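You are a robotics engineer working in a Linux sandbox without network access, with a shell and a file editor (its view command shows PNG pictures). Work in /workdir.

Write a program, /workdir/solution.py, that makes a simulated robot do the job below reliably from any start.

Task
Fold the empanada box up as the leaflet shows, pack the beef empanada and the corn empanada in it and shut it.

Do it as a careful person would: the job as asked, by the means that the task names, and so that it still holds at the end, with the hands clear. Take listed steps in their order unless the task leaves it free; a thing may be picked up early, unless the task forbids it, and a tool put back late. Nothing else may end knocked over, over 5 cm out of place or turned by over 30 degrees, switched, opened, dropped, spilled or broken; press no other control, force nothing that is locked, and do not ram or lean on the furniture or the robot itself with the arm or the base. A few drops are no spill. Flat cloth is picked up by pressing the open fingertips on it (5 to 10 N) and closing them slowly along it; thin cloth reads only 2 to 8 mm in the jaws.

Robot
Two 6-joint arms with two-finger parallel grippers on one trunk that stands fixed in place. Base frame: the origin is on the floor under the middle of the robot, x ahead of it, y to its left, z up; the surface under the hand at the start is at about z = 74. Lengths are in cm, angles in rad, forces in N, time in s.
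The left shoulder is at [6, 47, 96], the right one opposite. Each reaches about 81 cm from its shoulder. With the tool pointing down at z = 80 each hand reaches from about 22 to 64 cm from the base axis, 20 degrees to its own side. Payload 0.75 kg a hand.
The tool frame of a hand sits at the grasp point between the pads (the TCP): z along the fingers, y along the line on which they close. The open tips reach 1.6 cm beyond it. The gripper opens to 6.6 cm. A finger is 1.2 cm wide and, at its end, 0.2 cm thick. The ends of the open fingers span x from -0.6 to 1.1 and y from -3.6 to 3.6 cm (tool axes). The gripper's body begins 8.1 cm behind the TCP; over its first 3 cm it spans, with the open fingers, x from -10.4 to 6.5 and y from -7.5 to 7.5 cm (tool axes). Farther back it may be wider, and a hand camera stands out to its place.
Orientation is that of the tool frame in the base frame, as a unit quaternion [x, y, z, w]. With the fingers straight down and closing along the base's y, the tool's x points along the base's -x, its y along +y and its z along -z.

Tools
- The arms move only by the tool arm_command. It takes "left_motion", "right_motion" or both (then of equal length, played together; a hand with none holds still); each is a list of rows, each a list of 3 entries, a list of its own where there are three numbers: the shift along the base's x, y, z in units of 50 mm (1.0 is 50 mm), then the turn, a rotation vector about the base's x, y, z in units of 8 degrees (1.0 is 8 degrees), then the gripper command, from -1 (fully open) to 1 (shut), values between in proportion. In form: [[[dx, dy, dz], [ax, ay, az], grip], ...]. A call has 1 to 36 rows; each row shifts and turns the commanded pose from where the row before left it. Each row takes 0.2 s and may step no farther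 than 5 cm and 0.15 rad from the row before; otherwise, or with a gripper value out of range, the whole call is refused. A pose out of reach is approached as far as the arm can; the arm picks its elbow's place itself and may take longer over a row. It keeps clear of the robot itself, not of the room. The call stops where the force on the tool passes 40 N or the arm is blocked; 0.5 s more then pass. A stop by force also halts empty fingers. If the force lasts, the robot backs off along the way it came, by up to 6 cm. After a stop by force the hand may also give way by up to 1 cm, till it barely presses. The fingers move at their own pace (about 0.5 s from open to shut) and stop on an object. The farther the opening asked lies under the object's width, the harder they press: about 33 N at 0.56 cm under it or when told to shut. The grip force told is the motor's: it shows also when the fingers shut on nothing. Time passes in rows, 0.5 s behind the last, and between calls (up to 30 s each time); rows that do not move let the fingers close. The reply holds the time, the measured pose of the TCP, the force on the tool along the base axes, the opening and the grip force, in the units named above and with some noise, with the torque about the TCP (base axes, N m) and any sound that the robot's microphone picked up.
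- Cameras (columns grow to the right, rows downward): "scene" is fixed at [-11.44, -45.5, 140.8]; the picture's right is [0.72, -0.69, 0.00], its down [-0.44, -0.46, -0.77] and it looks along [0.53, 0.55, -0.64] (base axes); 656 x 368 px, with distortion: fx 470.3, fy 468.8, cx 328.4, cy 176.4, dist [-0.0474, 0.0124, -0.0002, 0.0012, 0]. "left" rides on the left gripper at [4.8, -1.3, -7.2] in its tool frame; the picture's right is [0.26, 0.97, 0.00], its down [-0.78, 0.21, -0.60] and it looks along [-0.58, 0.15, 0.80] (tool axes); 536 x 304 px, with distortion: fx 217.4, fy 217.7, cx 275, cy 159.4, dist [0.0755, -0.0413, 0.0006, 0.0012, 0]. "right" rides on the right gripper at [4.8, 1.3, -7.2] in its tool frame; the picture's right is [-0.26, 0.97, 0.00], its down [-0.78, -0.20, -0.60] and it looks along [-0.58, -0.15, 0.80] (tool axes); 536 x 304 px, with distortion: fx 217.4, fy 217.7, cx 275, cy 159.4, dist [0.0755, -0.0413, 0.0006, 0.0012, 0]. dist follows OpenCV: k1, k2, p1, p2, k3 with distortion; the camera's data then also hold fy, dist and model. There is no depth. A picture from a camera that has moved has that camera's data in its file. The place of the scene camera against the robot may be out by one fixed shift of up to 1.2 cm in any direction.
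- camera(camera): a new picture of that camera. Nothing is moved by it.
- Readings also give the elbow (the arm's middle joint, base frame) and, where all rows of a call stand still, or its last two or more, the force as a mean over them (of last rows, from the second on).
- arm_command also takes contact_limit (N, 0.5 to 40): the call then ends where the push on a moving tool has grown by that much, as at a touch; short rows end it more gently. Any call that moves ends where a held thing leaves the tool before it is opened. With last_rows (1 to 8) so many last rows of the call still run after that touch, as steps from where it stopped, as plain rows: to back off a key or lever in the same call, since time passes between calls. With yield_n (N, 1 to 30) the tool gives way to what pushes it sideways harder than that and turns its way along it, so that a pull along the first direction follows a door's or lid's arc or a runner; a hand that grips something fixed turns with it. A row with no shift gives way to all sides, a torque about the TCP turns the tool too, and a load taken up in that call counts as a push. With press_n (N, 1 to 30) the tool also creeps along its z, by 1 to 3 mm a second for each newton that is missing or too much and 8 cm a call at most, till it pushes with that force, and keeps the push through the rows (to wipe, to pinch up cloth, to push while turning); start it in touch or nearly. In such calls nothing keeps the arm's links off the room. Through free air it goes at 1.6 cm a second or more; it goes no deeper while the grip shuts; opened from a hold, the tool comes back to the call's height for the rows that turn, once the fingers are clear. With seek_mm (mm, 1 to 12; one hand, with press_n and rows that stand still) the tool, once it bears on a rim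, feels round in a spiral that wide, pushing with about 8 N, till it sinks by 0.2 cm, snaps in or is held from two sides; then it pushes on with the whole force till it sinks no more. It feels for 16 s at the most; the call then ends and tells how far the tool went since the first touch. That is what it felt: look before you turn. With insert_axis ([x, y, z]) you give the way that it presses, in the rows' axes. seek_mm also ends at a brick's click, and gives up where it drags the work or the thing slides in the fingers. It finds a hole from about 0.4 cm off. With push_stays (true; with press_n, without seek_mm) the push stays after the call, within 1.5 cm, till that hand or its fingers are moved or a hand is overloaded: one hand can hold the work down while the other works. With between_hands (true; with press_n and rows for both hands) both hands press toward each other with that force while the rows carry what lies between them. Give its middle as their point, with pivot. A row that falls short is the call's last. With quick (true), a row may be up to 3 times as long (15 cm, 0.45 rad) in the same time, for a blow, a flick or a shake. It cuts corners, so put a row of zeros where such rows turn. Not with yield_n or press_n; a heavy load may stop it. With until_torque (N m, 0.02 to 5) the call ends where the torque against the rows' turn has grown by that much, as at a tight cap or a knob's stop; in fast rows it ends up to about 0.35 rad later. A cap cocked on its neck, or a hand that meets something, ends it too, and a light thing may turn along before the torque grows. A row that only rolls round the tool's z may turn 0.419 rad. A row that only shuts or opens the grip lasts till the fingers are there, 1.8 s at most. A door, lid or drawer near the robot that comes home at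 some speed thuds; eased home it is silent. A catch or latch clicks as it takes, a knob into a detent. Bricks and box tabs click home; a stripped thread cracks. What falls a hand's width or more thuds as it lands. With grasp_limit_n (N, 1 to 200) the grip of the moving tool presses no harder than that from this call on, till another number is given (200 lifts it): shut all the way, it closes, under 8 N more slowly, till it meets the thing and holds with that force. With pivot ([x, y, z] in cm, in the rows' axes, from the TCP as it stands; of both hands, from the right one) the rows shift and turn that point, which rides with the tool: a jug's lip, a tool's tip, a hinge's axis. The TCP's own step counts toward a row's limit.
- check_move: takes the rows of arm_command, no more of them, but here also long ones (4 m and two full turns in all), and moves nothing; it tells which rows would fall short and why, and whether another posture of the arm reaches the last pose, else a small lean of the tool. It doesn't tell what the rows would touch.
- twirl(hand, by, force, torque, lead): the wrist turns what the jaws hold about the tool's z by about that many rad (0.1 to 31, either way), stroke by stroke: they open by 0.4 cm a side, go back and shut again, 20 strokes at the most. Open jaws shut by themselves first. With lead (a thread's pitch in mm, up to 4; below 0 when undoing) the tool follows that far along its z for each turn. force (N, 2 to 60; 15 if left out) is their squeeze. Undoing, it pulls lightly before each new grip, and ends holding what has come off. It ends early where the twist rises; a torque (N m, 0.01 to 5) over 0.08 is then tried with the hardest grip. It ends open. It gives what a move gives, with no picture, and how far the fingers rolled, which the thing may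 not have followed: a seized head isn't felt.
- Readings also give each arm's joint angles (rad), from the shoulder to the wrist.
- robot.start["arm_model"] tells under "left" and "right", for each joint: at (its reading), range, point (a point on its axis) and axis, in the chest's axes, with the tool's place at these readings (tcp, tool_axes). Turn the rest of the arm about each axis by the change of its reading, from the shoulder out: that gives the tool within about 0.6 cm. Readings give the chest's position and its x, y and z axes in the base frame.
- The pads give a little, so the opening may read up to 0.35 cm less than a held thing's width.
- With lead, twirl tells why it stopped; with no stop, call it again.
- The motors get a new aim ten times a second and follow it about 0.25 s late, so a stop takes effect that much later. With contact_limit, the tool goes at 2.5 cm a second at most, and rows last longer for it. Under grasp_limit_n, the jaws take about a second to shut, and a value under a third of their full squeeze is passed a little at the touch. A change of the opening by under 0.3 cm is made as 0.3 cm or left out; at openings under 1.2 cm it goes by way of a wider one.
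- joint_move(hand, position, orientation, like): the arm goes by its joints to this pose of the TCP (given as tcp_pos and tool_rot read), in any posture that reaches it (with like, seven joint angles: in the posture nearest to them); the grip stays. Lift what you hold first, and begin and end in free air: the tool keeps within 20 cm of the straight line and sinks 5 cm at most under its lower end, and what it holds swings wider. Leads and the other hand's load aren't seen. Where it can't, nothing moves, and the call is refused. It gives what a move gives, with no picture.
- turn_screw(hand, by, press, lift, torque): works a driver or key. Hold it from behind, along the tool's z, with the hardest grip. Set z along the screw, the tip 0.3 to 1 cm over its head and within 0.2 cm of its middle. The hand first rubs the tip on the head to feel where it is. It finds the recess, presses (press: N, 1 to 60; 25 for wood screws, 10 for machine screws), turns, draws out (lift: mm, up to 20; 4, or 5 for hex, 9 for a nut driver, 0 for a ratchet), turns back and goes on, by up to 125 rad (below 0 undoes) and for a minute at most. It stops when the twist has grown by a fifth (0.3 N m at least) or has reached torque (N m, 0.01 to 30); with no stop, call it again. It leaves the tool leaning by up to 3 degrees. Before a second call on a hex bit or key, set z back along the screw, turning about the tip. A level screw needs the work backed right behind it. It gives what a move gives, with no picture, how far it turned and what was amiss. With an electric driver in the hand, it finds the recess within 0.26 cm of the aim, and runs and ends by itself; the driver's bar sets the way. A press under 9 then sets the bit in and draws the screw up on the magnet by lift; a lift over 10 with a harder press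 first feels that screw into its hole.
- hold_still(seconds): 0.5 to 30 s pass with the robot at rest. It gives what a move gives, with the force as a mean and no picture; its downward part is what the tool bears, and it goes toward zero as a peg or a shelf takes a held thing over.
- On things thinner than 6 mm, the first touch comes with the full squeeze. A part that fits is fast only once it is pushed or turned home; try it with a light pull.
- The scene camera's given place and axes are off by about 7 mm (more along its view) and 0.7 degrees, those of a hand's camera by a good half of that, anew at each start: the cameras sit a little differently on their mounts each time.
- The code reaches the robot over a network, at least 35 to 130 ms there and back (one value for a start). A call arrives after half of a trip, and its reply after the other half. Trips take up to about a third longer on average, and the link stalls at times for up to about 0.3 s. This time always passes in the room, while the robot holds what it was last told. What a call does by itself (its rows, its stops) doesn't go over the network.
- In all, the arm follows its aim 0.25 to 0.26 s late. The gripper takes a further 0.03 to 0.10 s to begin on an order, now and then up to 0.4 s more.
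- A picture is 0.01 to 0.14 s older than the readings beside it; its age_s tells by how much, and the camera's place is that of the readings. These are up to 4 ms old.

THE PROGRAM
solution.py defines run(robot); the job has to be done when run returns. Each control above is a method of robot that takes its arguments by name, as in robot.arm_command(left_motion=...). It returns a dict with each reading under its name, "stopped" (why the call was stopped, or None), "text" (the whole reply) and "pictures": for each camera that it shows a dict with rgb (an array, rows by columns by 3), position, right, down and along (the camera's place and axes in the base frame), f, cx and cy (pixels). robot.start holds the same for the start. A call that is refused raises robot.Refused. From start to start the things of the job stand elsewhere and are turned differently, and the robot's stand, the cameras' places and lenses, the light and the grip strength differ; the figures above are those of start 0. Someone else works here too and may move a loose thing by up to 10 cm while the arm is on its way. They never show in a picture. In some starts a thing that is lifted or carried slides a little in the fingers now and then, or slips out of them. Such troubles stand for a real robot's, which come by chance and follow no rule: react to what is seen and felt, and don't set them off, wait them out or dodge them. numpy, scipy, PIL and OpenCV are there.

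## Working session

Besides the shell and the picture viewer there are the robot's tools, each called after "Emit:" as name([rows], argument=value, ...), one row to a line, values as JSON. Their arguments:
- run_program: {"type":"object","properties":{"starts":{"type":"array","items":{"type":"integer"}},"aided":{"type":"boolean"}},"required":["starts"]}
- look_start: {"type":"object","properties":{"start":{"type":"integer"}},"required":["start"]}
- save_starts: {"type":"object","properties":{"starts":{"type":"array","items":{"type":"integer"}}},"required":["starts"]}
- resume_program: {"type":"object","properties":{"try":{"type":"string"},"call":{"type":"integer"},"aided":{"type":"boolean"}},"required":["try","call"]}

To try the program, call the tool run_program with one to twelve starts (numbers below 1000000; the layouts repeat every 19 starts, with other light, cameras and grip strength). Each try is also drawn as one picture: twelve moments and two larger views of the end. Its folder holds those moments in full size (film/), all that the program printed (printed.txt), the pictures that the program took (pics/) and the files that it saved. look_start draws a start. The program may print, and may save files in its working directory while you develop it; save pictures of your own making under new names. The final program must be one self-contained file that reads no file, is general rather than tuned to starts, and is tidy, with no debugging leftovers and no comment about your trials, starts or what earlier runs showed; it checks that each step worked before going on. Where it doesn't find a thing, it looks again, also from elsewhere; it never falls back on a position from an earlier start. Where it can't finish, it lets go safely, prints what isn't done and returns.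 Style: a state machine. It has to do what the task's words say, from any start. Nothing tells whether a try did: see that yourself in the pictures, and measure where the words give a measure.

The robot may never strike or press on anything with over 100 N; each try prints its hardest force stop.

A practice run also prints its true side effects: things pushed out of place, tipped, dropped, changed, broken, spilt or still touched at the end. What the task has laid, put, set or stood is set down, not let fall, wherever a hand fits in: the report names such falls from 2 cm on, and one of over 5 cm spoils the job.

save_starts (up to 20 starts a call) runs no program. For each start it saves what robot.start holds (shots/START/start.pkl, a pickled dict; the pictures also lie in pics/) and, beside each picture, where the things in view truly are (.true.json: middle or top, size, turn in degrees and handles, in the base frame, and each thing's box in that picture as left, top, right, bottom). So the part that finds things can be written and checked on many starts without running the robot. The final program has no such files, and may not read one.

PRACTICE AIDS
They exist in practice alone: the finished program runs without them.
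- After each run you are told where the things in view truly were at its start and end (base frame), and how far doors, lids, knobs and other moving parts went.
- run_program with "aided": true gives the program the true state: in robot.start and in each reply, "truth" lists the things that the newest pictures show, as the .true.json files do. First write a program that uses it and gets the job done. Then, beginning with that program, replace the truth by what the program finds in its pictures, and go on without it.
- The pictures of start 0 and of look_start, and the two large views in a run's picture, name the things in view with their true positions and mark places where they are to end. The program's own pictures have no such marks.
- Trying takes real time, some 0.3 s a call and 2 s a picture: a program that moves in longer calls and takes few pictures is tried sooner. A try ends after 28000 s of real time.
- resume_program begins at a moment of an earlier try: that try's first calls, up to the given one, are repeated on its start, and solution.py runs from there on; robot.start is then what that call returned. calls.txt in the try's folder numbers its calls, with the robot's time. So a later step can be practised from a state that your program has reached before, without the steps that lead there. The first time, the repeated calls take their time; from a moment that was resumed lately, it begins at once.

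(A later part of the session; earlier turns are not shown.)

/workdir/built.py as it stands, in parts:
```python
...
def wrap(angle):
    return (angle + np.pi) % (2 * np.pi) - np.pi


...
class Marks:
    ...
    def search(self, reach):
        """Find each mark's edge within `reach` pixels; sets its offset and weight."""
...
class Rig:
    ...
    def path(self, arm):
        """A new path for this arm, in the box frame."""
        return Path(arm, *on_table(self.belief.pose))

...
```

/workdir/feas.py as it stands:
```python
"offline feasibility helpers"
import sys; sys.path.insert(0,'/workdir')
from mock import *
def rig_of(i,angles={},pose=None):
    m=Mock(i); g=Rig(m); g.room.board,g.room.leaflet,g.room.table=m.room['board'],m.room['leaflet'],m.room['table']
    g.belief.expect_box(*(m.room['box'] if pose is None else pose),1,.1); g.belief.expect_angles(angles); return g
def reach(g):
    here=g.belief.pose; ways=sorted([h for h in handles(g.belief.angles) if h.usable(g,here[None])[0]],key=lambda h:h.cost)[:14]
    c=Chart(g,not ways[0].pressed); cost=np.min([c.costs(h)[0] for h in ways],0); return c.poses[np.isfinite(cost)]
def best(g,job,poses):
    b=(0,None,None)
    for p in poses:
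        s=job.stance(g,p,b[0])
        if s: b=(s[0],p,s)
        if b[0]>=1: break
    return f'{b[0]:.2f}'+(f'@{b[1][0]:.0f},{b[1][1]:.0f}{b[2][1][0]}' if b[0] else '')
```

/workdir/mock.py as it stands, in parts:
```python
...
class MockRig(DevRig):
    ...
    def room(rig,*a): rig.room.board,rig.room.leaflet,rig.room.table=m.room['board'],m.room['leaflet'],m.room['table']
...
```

```bash
cd /workdir && grep 'MOVE\|JOB' /tmp/mock/1/log.txt | tail -6 | cut -c1-140; grep 'MOVE\|JOB' /tmp/mock/3/log.txt | cut -c1-140; grep -h 'JOB FrontRoll' /tmp/mock/*/log.txt | cut -c5-120; cat > /tmp/f3.py <<'E'
import sys; sys.path.insert(0,'/workdir')
from feas import *
A={'side+':82,'side-':82,'front ear+':72,'front ear-':72,'back ear+':89,'back ear-':89}
for i in (1,3):
    L=[l for l in open(f'/tmp/mock/{i}/log.txt') if l.startswith('JOB')][-1]; m=re.search(r'at \[(.*), (.*)\],(-?\d+)',L); pose=vec(float(m[1]),float(m[2]),rad(float(m[3])))
    g=rig_of(i,A,pose); P=reach(g); print(i,'board',r1(g.room.board,2),'leaflet',r1(g.room.leaflet,2),'table',r1(g.room.table,0),len(P))
    for yaw in range(-180,180,30):
        q=P[np.abs(wrap(P[:,2]-rad(yaw)))<rad(15.1)]
        if len(q): print(' ',yaw,len(q),'x',r1([q[:,0].min(),q[:,0].max()],0),'y',r1([q[:,1].min(),q[:,1].max()],0),end=';')
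    print()
E
python3 /tmp/f3.py
```

```text
MOVE left grip [8.2, -3.5, 1.8] to [39.9, 27.8],161 in 7
JOB Fold side- 0.80 left (5.7, 30, 1, 22) hold ([3.3, 16.6], 31) at [39.9, 27.8],161 cpu3
JOB Ear front ear+ 1.00 left (0, -1) hold ([3.3, 16.6], 31) at [39.9, 27.8],161 cpu0
JOB Ear front ear- 1.00 left (0, -1) hold ([3.3, 16.6], 31) at [39.9, 27.8],161 cpu0
JOB Ear back ear+ 1.00 left (0, 1) hold ([-3.3, 22.4], -18) at [39.9, 27.8],161 cpu0
JOB Ear back ear- 0.98 left (0, 1) hold ([3.3, 25.3], 5) at [39.9, 27.8],161 cpu0
MOVE left press [-0.0, 5.0, 0.3] to [42.4, 22.2],-9 in 7
JOB SideStart front ear- 0.36 right (0, 0, -1, 26, 28) hold ([-3.3, -0.8], -18) at [42.4, 22.2],-9 cpu3
MOVE left press [-0.0, 5.0, 0.3] to [28.9, 22.2],-9 in 11
JOB SideStart back ear+ 0.22 left (0, 0, 1, 14, 0) hold ([-0.0, -3.7], 40) at [28.9, 22.2],-9 cpu2
MOVE left press [-0.0, 5.0, 0.3] to [34.9, 24.2],-9 in 6
JOB Fold side+ 0.82 left (5.7, -30, -1, 22) hold ([-3.3, -9.5], 40) at [34.9, 24.2],-9 cpu1
MOVE left grip [8.2, 3.5, 1.8] to [39.4, 30.2],141 in 16
JOB Fold side- 0.80 left (5.7, 0, -1, 22) hold ([-3.3, 16.6], 40) at [39.4, 30.2],141 cpu4
JOB Ear front ear- 1.00 left (0, -1) hold ([-3.3, 19.5], 31) at [39.4, 30.2],141 cpu0
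JOB Ear front ear+ 0.98 left (0, -1) hold ([-3.3, 19.5], 31) at [39.4, 30.2],141 cpu0
JOB Ear back ear+ 0.73 left (0, 1) hold ([-3.3, 19.5], 31) at [39.4, 30.2],141 cpu0
MOVE left grip [8.2, 3.5, 1.8] to [36.4, 34.2],161 in 4
JOB Ear back ear- 1.00 left (0, 1) hold ([-0.0, 22.4], 40) at [36.4, 34.2],161 cpu3
FrontRoll top 0.64 left (0, 0, 1, 22) hold ([0.0, 5.0], 40) at [34.3, 19.8],184 cpu3
FrontRoll top 0.63 left (0, 0, 1, 22) hold ([0.0, 5.0], 40) at [32.5, 20.9],181 cpu3
FrontRoll top 0.49 left (0, 0, 1, 22) hold ([0.0, 5.0], 40) at [29.8, 22.8],180 cpu5
FrontRoll top 0.64 left (0, 0, 1, 22) hold ([0.0, 5.0], 40) at [33.5, 20.2],183 cpu3
FrontRoll top 0.64 left (0, 0, 1, 22) hold ([0.0, 5.0], 40) at [35.0, 19.0],184 cpu3
FrontRoll top 0.64 left (0, 0, 1, 22) hold ([0.0, 5.0], 40) at [32.6, 20.4],-176 cpu3
FrontRoll top 0.64 left (0, 0, 1, 22) hold ([0.0, 5.0], 40) at [32.0, 21.0],-179 cpu5
FrontRoll top 0.75 left (0, 0, 1, 22) hold ([0.0, 3.5], 40) at [32.2, 17.9],181 cpu3
FrontRoll top 0.74 left (0, 0, 1, 22) hold ([0.0, 3.5], 40) at [30.6, 18.6],178 cpu4
FrontRoll top 0.75 left (0, 0, 1, 22) hold ([0.0, 3.5], 40) at [33.7, 16.7],180 cpu4
FrontRoll top 0.75 left (0, 0, 1, 22) hold ([0.0, 3.5], 40) at [33.2, 17.4],179 cpu3
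FrontRoll top 0.64 left (0, 0, 1, 22) hold ([0.0, 5.0], 40) at [29.1, 21.6],185 cpu3
FrontRoll top 0.75 left (0, 0, 1, 22) hold ([0.0, 3.5], 40) at [32.6, 17.6],176 cpu3
FrontRoll top 0.64 right (0, 0, -1, 22) hold ([-2.0, 5.0], 40) at [43.2, -0.1],-331 cpu3
FrontRoll top 0.62 left (0, 0, 1, 22) hold ([0.0, 5.0], 40) at [34.4, 20.4],179 cpu3
FrontRoll top 0.75 left (0, 0, 1, 22) hold ([0.0, 3.5], 40) at [35.3, 15.6],183 cpu3
FrontRoll top 0.75 left (0, 0, 1, 22) hold ([0.0, 3.5], 40) at [34.9, 17.7],173 cpu3
1 board [45.78, -13.56, 1.07] leaflet [72.67, 15.44, -0.27] table [[80.0, 84.0], [57.0, 84.0], [28.0, 82.0], [27.0, 80.0], [27.0, 65.0], [29.0, -35.0], [30.0, -36.0], [61.0, -37.0], [80.0, -37.0]] 9357
  -180 483 x [32.0, 58.0] y [24.0, 46.0];  -150 465 x [31.0, 55.0] y [20.0, 46.0];  -120 471 x [29.0, 49.0] y [10.0, 46.0];  -90 551 x [29.0, 58.0] y [8.0, 46.0];  -60 1013 x [31.0, 58.0] y [8.0, 46.0];  -30 1798 x [31.0, 58.0] y [8.0, 46.0];  0 1640 x [32.0, 58.0] y [12.0, 46.0];  30 701 x [35.0, 58.0] y [10.0, 46.0];  60 661 x [38.0, 58.0] y [6.0, 46.0];  90 576 x [40.0, 58.0] y [8.0, 46.0];  120 517 x [38.0, 58.0] y [12.0, 46.0];  150 481 x [35.0, 58.0] y [22.0, 46.0];
3 board [43.56, -7.11, 1.13] leaflet [70.0, 25.0, 0.0] table [[80.0, 83.0], [47.0, 83.0], [45.0, 82.0], [37.0, 77.0], [23.0, 68.0], [23.0, -35.0], [28.0, -36.0], [73.0, -38.0], [75.0, -38.0], [80.0, -37.0]] 6950
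  -180 385 x [29.0, 59.0] y [30.0, 46.0];  -150 299 x [30.0, 50.0] y [26.0, 46.0];  -120 285 x [30.0, 42.0] y [16.0, 46.0];  -90 327 x [29.0, 38.0] y [14.0, 46.0];  -60 520 x [30.0, 56.0] y [12.0, 46.0];  -30 1140 x [30.0, 59.0] y [14.0, 46.0];  0 1566 x [29.0, 59.0] y [16.0, 46.0];  30 623 x [32.0, 56.0] y [14.0, 46.0];  60 563 x [33.0, 50.0] y [10.0, 46.0];  90 489 x [35.0, 51.0] y [12.0, 46.0];  120 368 x [33.0, 56.0] y [18.0, 46.0];  150 385 x [30.0, 59.0] y [28.0, 46.0];
```

```bash
cd /workdir && ls && wc -l src/*.py
```

```text
__pycache__
build.py
built.py
ctl.py
dev.py
devtools.py
exp.py
feas.py
geo0.py
id1.py
id2.py
id3.py
kin.py
ll
mock.py
mockall
mont.py
offl.py
pics
runs
shots
solution.py
src
start0
t1.py
t10.py
t11.py
t12.py
t13.py
t2.py
t3.py
t4.py
t5.py
t6.py
t7.py
t8.py
t9.py
v
vis.py
vis0.py
   236 src/a_geom.py
   322 src/b_vision.py
   268 src/c_motion.py
    96 src/d_room.py
   136 src/e_plan.py
   603 src/f_steps.py
   338 src/g_look.py
   127 src/h_move.py
   146 src/i_pack.py
   210 src/j_main.py
  2482 total
```

```bash
cd /workdir && cat src/e_plan.py
```

```text
# ---------------------------------------------------------------- choosing where the hands go
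# Scores are 0 at the limit of what can be done and 1 where it is comfortable.

OTHER = {'left': 'right', 'right': 'left'}
HOLD_FORCE = 23.0


def on_table(pose):
    """Origin and axes of a box at pose (x, y, yaw)."""
    return vec(pose[0], pose[1], TABLE), turn_z(pose[2])


def tool_keys(stops):
    """Tool poses and gaps from stops that each give a point, the tool's axes, its pivot at that point, and the gap."""
    return [(point - R @ pivot, R, gap) for point, R, pivot, gap in stops]


class Poses:
    """Tool poses in the box frame; the last axis runs over the moments of one stroke."""

    def __init__(self, strokes):
        self.p, self.R, self.gap = (vec([[key[k] for key in keys] for keys in strokes]) for k in range(3))
        self.balls = hand_balls(self.p, self.R, self.gap)
        self.above_table = (self.balls[..., 2] - RADII)[..., BODY].min((1, 2))

    def comfort(self, rig, hand, pose, spare=0.0, among=slice(None)):
        """How well an arm reaches each stroke and keeps clear of the room, with the box at `pose`."""
        origin, axes = on_table(pose)
        q = rig.belief.joints(hand, origin + self.p[among] @ axes.T, axes @ self.R[among], sag=False)
        score = np.minimum((joint_margin(q).min(-1) - 0.02 - spare) / 0.12, self.above_table[among] / 1.5)
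        score[(np.abs(np.diff(q, axis=1)) > np.pi).any((1, 2))] = -1
        near = score > 0
        gaps = rig.room.clearance(origin + self.balls[among][near] @ axes.T) - RADII
        score[near] = np.minimum(score[near], (gaps.min((1, 2)) - 0.5) / 2.5)
        return score


class Hold:
    """Fingertips pressed on a spot of the box."""

    force, entry = HOLD_FORCE, 3 * UP

    def __init__(self, spot, R, lean, gap):
        self.spot, self.R, self.lean, self.gap = spot, R, lean, gap
        self.pivot = TIP - 0.5 * EX * np.sign(np.round(R[2, 0], 2))
        self.keys = tool_keys([(spot, R, self.pivot, gap)])


def clear_of(holds, standing):
    balls = Poses([hold.keys for hold in holds]).balls[:, 0]
    free = (cKDTree(standing).query(balls)[0] - RADII).min(1) > 0.7
    return [hold for hold, ok in zip(holds, free) if ok]


def holds_on(panels, standing):
    """Ways to press both open fingertips on these flat panels, clear of the standing ones."""
    outlines = [OUTLINE[INDEX[name]] for name in panels]
    spots = vec([(x, y, 2 * HALF) for x in np.arange(-9.9, 10, 3.3) for y in np.arange(-15.3, 26, 2.9)])
    holds = []
    for heading in rad(np.arange(0, 360, 30)):
        toward = turn_z(heading) @ EX
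        across = np.cross(toward, UP)
        rim = spots[:, None, :2] + vec([a * 4.2 * across + b * 0.9 * toward for a in (1, -1) for b in (1, -1)])[:, :2]
        inside = (np.min([beyond_outline(outline, rim) for outline in outlines], 0) < 0).all(1)
        for lean in (-18, 5, 20, 31, 40):
            R = tool_axes(leaning(toward, lean), -across)
            holds += [Hold(spot, R, lean, OPEN) for spot in spots[inside]]
    return clear_of(holds, standing)


def holds_from_behind(standing):
    """Ways to press the shut fingertips on the floor, reaching in between the back ears."""
    return clear_of([Hold(vec(x, y, 2 * HALF), tool_axes(leaning(turn_z(rad(skew)) @ -EY, lean), closing), lean, 0)
                     for x in (-2, 0, 2) for y in (2, 3.5, 5) for skew in range(-45, 46, 15) for lean in (20, 31, 40)
                     for closing in (np.cross(turn_z(rad(skew)) @ EY, UP), -np.cross(turn_z(rad(skew)) @ EY, UP), UP, -UP)],
                    standing)


class Job:
    """A step done by one hand while the other presses the box on the table.

    A subclass gives `ways` to do it, their `keys` (tool poses) and `load` (the twist on the holding hand), and the
    `outcome`: the angles at which it leaves hinges, of which the `watched` ones are to be looked at afterwards.
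    """

    home, outcome, watched, close_looks = vec(39, 25, np.pi), {}, (), True

    def prepare(self, holds):
        self.holds = holds
        self.work = Poses([self.keys(way) for way in self.ways])
        self.hold = Poses([hold.keys for hold in holds])
        gaps = apart(self.hold.balls[:, -1], RADII, self.work.balls.reshape(len(self.ways), -1, 3),
                     np.tile(RADII, self.work.p.shape[1])).T
        spots = vec([hold.spot for hold in holds])
        twist = vec([self.load(way, spots) for way in self.ways])
        self.together = np.minimum((gaps - 1.0) / 3.0, (125 - twist) / 70)
        self.liking = (vec([self.like(way) for way in self.ways])[:, None] - twist / 500
                       - vec([abs(hold.lean) for hold in holds]) / 400)

    def like(self, way):
        return 0.0

    def stance(self, rig, pose, least=0.0):
        """The best (score, working hand, way, hold) with the box at `pose`; None if all score under `least`."""
        best = None
        for hand in SIGN:
            work = self.work.comfort(rig, hand, pose)
            for name, arm, way, spot in rig.dead_ends:
                if (name, arm) == (self.name, hand) and way in self.ways and norm((pose - spot) * [1, 1, 15]) < 2.5:
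                    work[self.ways.index(way)] = 0
            ways = np.flatnonzero(work > least)
            holds = np.flatnonzero((self.together[ways] > least).any(0))
            if len(holds) == 0:
                continue
            hold = self.hold.comfort(rig, OTHER[hand], pose, 0.06, holds)
            score = np.minimum(np.minimum(work[ways, None], hold), self.together[np.ix_(ways, holds)])
            liked = np.where(score > least, np.minimum(score, 1) + self.liking[np.ix_(ways, holds)], -np.inf)
            i, j = np.unravel_index(liked.argmax(), liked.shape)
            if score[i, j] > least and (best is None or liked[i, j] > best[0]):
                best = (liked[i, j], min(score[i, j], 1), hand, self.ways[ways[i]], self.holds[holds[j]])
        return best and best[1:]

    def run(self, rig, hand, way, hold):
        arm, holder, self.taken = rig.arms[hand], rig.arms[OTHER[hand]], hold
        park(rig, arm)
        rig.approach(holder, hold.spot + hold.entry, hold.R, hold.pivot, hold.gap)
        check_box(rig, holder, self.close_looks)
        rig.play(rig.path(holder).to(hold.spot + hold.entry / 5, hold.R).to(hold.spot, push=-hold.force * UP, rows=4))
        rig.approach(arm, *self.hover(way))
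        check_box(rig, arm, self.close_looks)
        self.perform(rig, arm, holder, way)
        rig.belief.expect_angles(self.outcome)
        park(rig, arm)
        rig.play(rig.path(holder).to(push=ZERO, rows=2).by(4 * UP))
```

```bash
cd /workdir && cat src/c_motion.py src/d_room.py
```

```text
# ---------------------------------------------------------------- moving

FULL_SQUEEZE = 200


class Trouble(Exception):
    """A step did not go as it should."""


class NoWay(Trouble):
    """A hand cannot get there; nothing has been moved."""


class Path:
    """True tool poses, one per row, each with a jaw gap and the force that the tool is to exert."""

    def __init__(self, arm, origin=ZERO, axes=np.eye(3)):
        self.arm, self.origin, self.axes, self.keys = arm, origin, axes, []
        p, R = arm.aim()
        self.p, self.R = (p - origin) @ axes, axes.T @ R
        self.gap, self.push, self.pivot = arm.gap, arm.push @ axes, arm.pivot

    def put(self, point, R, pivot=None, gap=None, push=None):
        """One row that puts `pivot` (tool frame), where the push acts, at `point`."""
        self.pivot = self.pivot if pivot is None else pivot
        self.gap = self.gap if gap is None else gap
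        self.push = self.push if push is None else vec(push)
        self.p, self.R = point - R @ self.pivot, R
        self.keys.append((self.origin + self.axes @ self.p, self.axes @ R, self.gap,
                          self.axes @ self.push, self.pivot))
        return self

    def to(self, point=None, R=None, pivot=None, gap=None, push=None, step=2.5, twist=0.1, rows=1):
        """A straight line of the pivot, with an even turn and an even change of the push."""
        pivot = self.pivot if pivot is None else pivot
        start, axes, force = self.p + self.R @ pivot, self.R, self.push
        shift = ZERO if point is None else point - start
        rotation = ZERO if R is None else rotvec(R @ axes.T)
        more = ZERO if push is None else vec(push) - force
        rows = int(np.ceil(max(rows, norm(shift) / step, norm(rotation) / twist)))
        for share in np.arange(1, rows + 1) / rows:
            self.put(start + share * shift, turn(share * rotation) @ axes, pivot, gap, force + share * more)
        return self

    def by(self, shift, **options):
        return self.to(self.p + self.R @ self.pivot + shift, **options)


class Arm:
    """Turns true poses into rows, making up for the joints' friction, sag and softness."""

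    def __init__(self, hand, belief):
        self.hand, self.belief = hand, belief
        self.gap, self.push, self.pivot, self.mounted, self.view = OPEN, ZERO, TIP, False, None

    def read(self, reply):
        self.read_p = vec(reply[self.hand + '_tcp_pos'])
        self.read_R = Rotation.from_quat(reply[self.hand + '_tool_rot']).as_matrix()
        self.q = inverse(self.hand, self.read_p, self.read_R)
        listed = np.delete(vec(reply[self.hand + '_joint angles']), 2)
        if not np.abs(self.q - listed).max() < 0.02:
            self.q = listed
        self.opening = reply[self.hand + '_opening']

    def pose(self):
        return self.belief.tool(self.hand, self.q)

    def point(self, pivot=TIP):
        p, R = self.pose()
        return p + R @ pivot

    def holds_card(self):
        return 0.08 < self.opening < 0.5

    def aim(self):
        return self.belief.tool(self.hand, self.aim_q)

    def lag(self, q):
        """How far the joints sag, and how far friction holds them back."""
        weight = gravity_torques(self.hand, q)
        return (-weight * vec(0, 0.0029, 0.0024, 0.013, 0.027, 0),
                vec(0.0045, 0.003 + 0.0013 * abs(weight[1]), 0.0075, 0.0025, 0.0018, 0.004))

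    def settle(self, commanded=None):
        """Aim at where the arm now is; `commanded` is the pose that the robot holds, if that has changed."""
        self.commanded = self.commanded if commanded is None else commanded
        self.aim_q, self.push = self.q, ZERO
        sag, band = self.lag(self.q)
        lead = np.nan_to_num(inverse(self.hand, *self.commanded) - self.q) - sag
        self.friction = np.clip(lead / band, -1, 1)
        self.rest = lead - band * self.friction

    def row(self, p, R, gap, push, pivot):
        """Shift and turn of the commanded pose that bring the tool to this true pose with this push."""
        self.key = p, R, gap, push, pivot
        q = self.belief.joints(self.hand, p, R)
        moved = q - self.aim_q
        self.friction = np.clip(self.friction + moved / 0.001, -1, 1)
        self.rest = self.rest * np.exp(-np.abs(moved) / 0.02)
        sag, band = self.lag(q)
        p, R, points, axes = linkage(self.hand, q)
        torques = np.cross(axes, p + R @ pivot - points) @ push / 100
        p, R = linkage(self.hand, q + sag + band * self.friction + self.rest + torques / JOINT_STIFFNESS)[:2]
        shift, rotation = p - self.commanded[0], rotvec(R @ self.commanded[1].T)
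        self.commanded, self.aim_q, self.gap, self.push, self.pivot = (p, R), q, gap, push, pivot
        return shift, rotation, 1 - 2 * gap / OPEN


class Rig:
    """The robot's two arms and three cameras."""

    def __init__(self, robot):
        self.robot, self.belief, self.room, self.wary = robot, Belief(), Room(), True
        self.clicks, self.squeeze, self.dead_ends = 0, FULL_SQUEEZE, []
        self.arms = {hand: Arm(hand, self.belief) for hand in SIGN}
        self.left, self.right = self.arms['left'], self.arms['right']
        self.read(robot.start)
        for arm in self.arms.values():
            arm.settle((arm.read_p, arm.read_R))

    def read(self, reply):
        self.reply = reply
        self.clicks += sum(line.count('click') for line in reply['text'].splitlines() if 'heard' in line)
        for arm in self.arms.values():
            arm.read(reply)

    def view(self, camera, picture=None):
        view = View(picture or self.robot.camera(camera=camera)['pictures'][camera])
        view.camera = camera
        if camera in self.arms:
            arm = self.arms[camera]
            view.joints, view.mount = arm.q, (arm.read_R.T @ view.R, (view.t - arm.read_p) @ arm.read_R)
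        self.hide_hands(view)
        if self.room.table is not None:
            R, eye = self.belief.camera(view)
            pixels = np.indices(view.light.shape)[::-1].reshape(2, -1).T
            view.backdrop = self.room.bare_table(eye, view.rays(pixels, R)).reshape(view.light.shape)
        return view

    def hide_hands(self, view):
        """Blank out the parts of a view that show the robot's hands."""
        R, t = self.belief.camera(view)
        mask = np.zeros(view.light.shape, np.uint8)
        for arm in self.arms.values():
            p, axes = arm.pose()
            if arm.hand == view.camera:
                for side in (1, -1):
                    corners = (FINGER_HULL + arm.opening / 2 * EY) * [1, side, 1]
                    pixels = view.project(p + corners @ axes.T, R, t)[0]
                    cv2.fillConvexPoly(mask, cv2.convexHull(pixels.round().astype(np.int32)), 1)
            else:
                pixels, depth = view.project(hand_balls(p, axes, arm.opening), R, t)
                for pixel, distance, radius in zip(pixels, depth, RADII):
                    if distance > 2 * radius:
                        cv2.circle(mask, pixel.round().astype(int).tolist(), int(view.focal[0] * radius / distance), 1, -1)
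        view.blank_out(mask)

    def path(self, arm):
        """A new path for this arm, in the box frame."""
        return Path(arm, *on_table(self.belief.pose))

    def on_box(self, point):
        origin, axes = on_table(self.belief.pose)
        return (point - origin) @ axes

    def play(self, *paths, holding=False):
        """Play paths together; raises Trouble where one is out of reach or is cut short.

        Card that leaves the fingers ends the paths only if a hand was meant to be `holding` it.
        """
        length = max(len(path.keys) for path in paths)
        keys = {path.arm: path.keys + path.keys[-1:] * (length - len(path.keys)) for path in paths}
        for arm, own in keys.items():
            q = self.belief.joints(arm.hand, *(vec([key[k] for key in own]) for k in (0, 1)), sag=False)
            if joint_margin(q, JOINT_SPARE).min() < 0:
                raise NoWay(f'out of the {arm.hand} arm\'s reach')
        for _ in range(6):
            pressing = {arm: arm.key for arm in self.arms.values() if arm not in keys and arm.push.any()}
            done = self.send(keys)
            if done is None:
                return
            for arm in self.arms.values() if self.reply['stopped'] else keys:
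                arm.settle(linkage(arm.hand, arm.q + arm.lag(arm.q)[0])[:2])
            if holding or 'left the tool' not in (self.reply['stopped'] or ''):
                break
            keys, length = {arm: own[done:] for arm, own in keys.items()}, length - done
            keys.update({arm: [key] * length for arm, key in pressing.items()})
        raise Trouble(self.reply['stopped'] or 'a move fell short')

    def send(self, keys):
        """Command the arms through these keys; None if all went well, else how many were done."""
        rows, numbers = {arm.hand + '_motion': [] for arm in keys}, []
        for number, moment in enumerate(zip(*keys.values())):
            steps = [arm.row(*key) for arm, key in zip(keys, moment)]
            parts = 1 + int(max(max(norm(shift) / 4.8, norm(rotation) / 0.143) for shift, rotation, _ in steps))
            numbers += [number] * parts
            for motion, (shift, rotation, grip) in zip(rows.values(), steps):
                motion += [[(shift / 5 / parts).tolist(), (deg(rotation) / 8 / parts).tolist(), float(grip)]] * parts
        for first in range(0, len(numbers), 36):
            motions = {name: motion[first:first + 36] for name, motion in rows.items()}
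            self.read(self.robot.arm_command(**motions, grasp_limit_n=self.squeeze))
            if self.reply['stopped'] or 'out of reach' in self.reply['text']:
                row = re.search(r'row (\d+)', self.reply['stopped'] or '')
                return numbers[min(first + (int(row[1]) - 1 if row else 35), len(numbers) - 1)]
        return None

    def wait(self, seconds):
        self.read(self.robot.hold_still(seconds=seconds))

    def jump(self, arm, q):
        """A move by the joints through free air, which also fixes the commanded pose."""
        p, R = linkage(arm.hand, q)[:2]
        self.read(self.robot.joint_move(hand=arm.hand, position=p.tolist(), like=np.insert(q, 2, 0).tolist(),
                                        orientation=Rotation.from_matrix(R).as_quat().tolist()))
        arm.settle((p, R))

    def clearance(self, points):
        """Distance of points from the table, the things on it and the standing parts of the box."""
        gaps = np.minimum(self.room.clearance(points), points[..., 2] - TABLE)
        if self.belief.has_box:
            gaps = np.minimum(gaps, cKDTree(standing_points(self.belief.angles)).query(self.on_box(points))[0])
        return gaps

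    def leeway(self, arm, joints, gap):
        """The least gap between a hand at these joint angles and the things round it or the other arm."""
        other = self.arms[OTHER[arm.hand]]
        balls = vec([hand_balls(*self.belief.tool(arm.hand, q), gap) for q in joints])
        gaps = self.clearance(balls)
        balls = np.concatenate([balls, [forearm_balls(arm.hand, q) for q in joints]], 1)
        others = np.concatenate([hand_balls(*other.pose(), other.gap), forearm_balls(other.hand, other.q)])
        radii = np.concatenate([RADII, [3.3] * 4])
        return min((gaps - RADII).min(), apart(balls, radii, others[None], radii).min())

    def travel(self, arm, p, R, gap=OPEN, pivot=TIP):
        """Through free air to a tool pose in the base frame, by the lowest way that keeps clear."""
        (p0, R0), best = arm.aim(), None
        for rise, drop in ((0, 0), (3, 3), (0, 8), (8, 0), (8, 8), (14, 14), (20, 20)):
            level = max(p0[2] + rise, p[2] + drop)
            stops = vec([arm.aim_q, self.belief.joints(arm.hand, vec(*p0[:2], level if rise else p0[2]), R0),
                         self.belief.joints(arm.hand, vec(*p[:2], level if drop else p[2]), R),
                         self.belief.joints(arm.hand, p, R)])
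            if joint_margin(stops[1:], JOINT_SPARE).min() < 0:
                continue
            joints = np.concatenate([np.linspace(a, b, 2 + int(np.abs((b - a) * [18, 18, 14, 9, 9, 8]).max()))[1:]
                                     for a, b in zip(stops, stops[1:]) if np.abs(b - a).max() > 0.02]
                                    + [stops[-1:]])
            leeway = min(self.leeway(arm, joints, max(gap, arm.gap)), 2.5)
            if best is None or leeway > best[0] + 0.3:
                best = leeway, joints
            if leeway >= 2.2:
                break
        if best is None or best[0] < min(0, self.leeway(arm, [arm.aim_q], max(gap, arm.gap)) - 0.3):
            raise NoWay(f'no free way for the {arm.hand} hand')
        path = Path(arm)
        for q in best[1]:
            there, axes = self.belief.tool(arm.hand, q)
            path.put(there + axes @ pivot, axes, pivot, gap, ZERO)
        self.play(path)
        if np.abs((arm.q - arm.aim_q) * [1.5, 1.5, 1.2, 1, 1, 1]).max() > 0.022:
            self.jump(arm, arm.aim_q)
            self.play(Path(arm).to(p + R @ pivot, R, rows=2))

    def approach(self, arm, point, R, pivot, gap):
        """Travel till `pivot` is at a point of the box frame."""
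        origin, axes = on_table(self.belief.pose)
        self.travel(arm, origin + axes @ (point - R @ pivot), axes @ R, gap, pivot)


# ---------------------------------------------------------------- keeping clear

PLATE_FRONT, PLATE_TOP = 18.0, 83.5
BOARD_HALF, BOARD_LOADED = vec(7.5, 10.5), 3.5
LEAFLET_HALF, LEAFLET_DEEP, LEAFLET_HIGH = 21.0, 19.3, 26.5
FINGER_BALLS = vec([0.4, 0.2, 0.7, 0.8], [0.4, 0.6, -1.3, 1.4], [0.3, 1.3, -3.8, 2.2], [0.1, 2.0, -6.3, 2.6])
BODY_BALLS = vec([0, 5.2, -10, 2.6], [0, -5.2, -10, 2.6], [0, 0, -10, 3.0], [-4.5, 0, -13, 2.6], [-8, 0, -12, 3.2],
                 [4.2, 0, -9, 2.4], [0, 0, -14.5, 3.8], [0, 0, -19.5, 3.6])
FINGER_HULL = vec([-0.08, 0, 1.67], [0.91, 0, 1.67], [0.91, 0.2, 1.67], [-1.8, 0, -5.6], [2.35, 1.7, -3.2], [-1.8, 5, -5.6],
                  [1.6, 5, -4.4])
RADII = np.concatenate([FINGER_BALLS[:, 3].repeat(2), BODY_BALLS[:, 3]])
BODY = slice(2 * len(FINGER_BALLS), None)


def hand_balls(p, R, gap):
    """Centres of balls (RADII) that cover a hand, from the fingertips to the wrist."""
    sides = np.tile([1, -1], len(FINGER_BALLS))
    local = np.concatenate([FINGER_BALLS[:, :3].repeat(2, 0), BODY_BALLS[:, :3]])
    local[:len(sides), 1] *= sides
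    spread = np.concatenate([sides, np.zeros(len(BODY_BALLS))])[:, None] * EY / 2
    local = local + spread * np.asarray(gap)[..., None, None]
    return p[..., None, :] + local @ np.swapaxes(R, -1, -2)


def forearm_balls(hand, q):
    elbow, wrist = linkage(hand, q)[2][2:4]
    return wrist + np.outer([0.2, 0.4, 0.6, 0.8], elbow - wrist)


def apart(a, radii_a, b, radii_b):
    """The gap between each set of balls in `a` and each set in `b`."""
    gaps = [(cdist(a.reshape(-1, 3), balls) - radii_b).min(1).reshape(len(a), -1) - radii_a for balls in b]
    return np.min(gaps, 2).T


def beyond_rectangle(points, pose, half):
    """Level distance of points from a rectangle at pose (x, y, yaw); negative inside."""
    local = np.abs((points[..., :2] - pose[:2]) @ turn_z(pose[2])[:2, :2]) - half
    return norm(np.maximum(local, 0), axis=-1) + np.minimum(local.max(-1), 0)


def card_points(angles):
    """Points on the edges and across the faces of all panels, in the box frame, and their panels."""
    R, t = panel_frames(angles)
    middles = vec([[*outline.mean(0), HALF] for outline in OUTLINE])
    rim, panel = EDGE_POINT[::2], EDGE_PANEL[::2]
    points = np.concatenate([rim, (rim + middles[panel])[::2] / 2, middles])
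    panel = np.concatenate([panel, panel[::2], np.arange(COUNT)])
    return apply(R[panel], points) + t[panel], panel


def standing_points(*states):
    """Points of the panels that stand up from the table in any of these states."""
    points = np.concatenate([card_points(angles)[0] for angles in states])
    return np.concatenate([points[points[:, 2] > 0.9], [[0, 0, -99]]])


class Room:
    """The table top (a convex outline), the serving board and the leaflet's foot (x, y, yaw each)."""

    def __init__(self):
        self.table = self.board = self.leaflet = None

    def clearance(self, points):
        """Distance of points from the robot's plate, the loaded board and the leaning leaflet."""
        x, height = points[..., 0], points[..., 2] - TABLE
        gap = np.hypot(np.maximum(x - PLATE_FRONT, 0), np.maximum(points[..., 2] - PLATE_TOP, 0))
        if self.board is not None:
            gap = np.minimum(gap, np.hypot(np.maximum(beyond_rectangle(points, self.board, BOARD_HALF), 0),
                                           np.maximum(height - BOARD_LOADED, 0)))
        if self.leaflet is not None:
            local = (points[..., :2] - self.leaflet[:2]) @ turn_z(self.leaflet[2])[:2, :2]
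            slope = unit(vec(LEAFLET_DEEP, LEAFLET_HIGH))
            face = np.maximum(height * slope[0] - local[..., 0] * slope[1], height - LEAFLET_HIGH)
            gap = np.minimum(gap, np.hypot(np.maximum(face, 0), np.maximum(np.abs(local[..., 1]) - LEAFLET_HALF, 0)))
        return gap

    def flat_clearance(self, points):
        """Level distance of points on the table from the board and the leaflet."""
        gap = np.full(points.shape[:-1], 99.0)
        if self.board is not None:
            gap = beyond_rectangle(points, self.board, BOARD_HALF)
        if self.leaflet is not None:
            middle = self.leaflet + turn_z(self.leaflet[2]) @ EX * LEAFLET_DEEP / 2
            gap = np.minimum(gap, beyond_rectangle(points, middle, vec(LEAFLET_DEEP / 2, LEAFLET_HALF)))
        return gap

    def inside_table(self, points):
        return -beyond_outline(self.table, points[..., :2])

    def bare_table(self, eye, rays):
        """Which rays end on the bare table top."""
        points = eye + rays * (TABLE - eye[2]) / np.minimum(rays[:, 2:], -1e-3)
        return (self.inside_table(points) > 0.5) & (self.flat_clearance(points) > 0.5)
```

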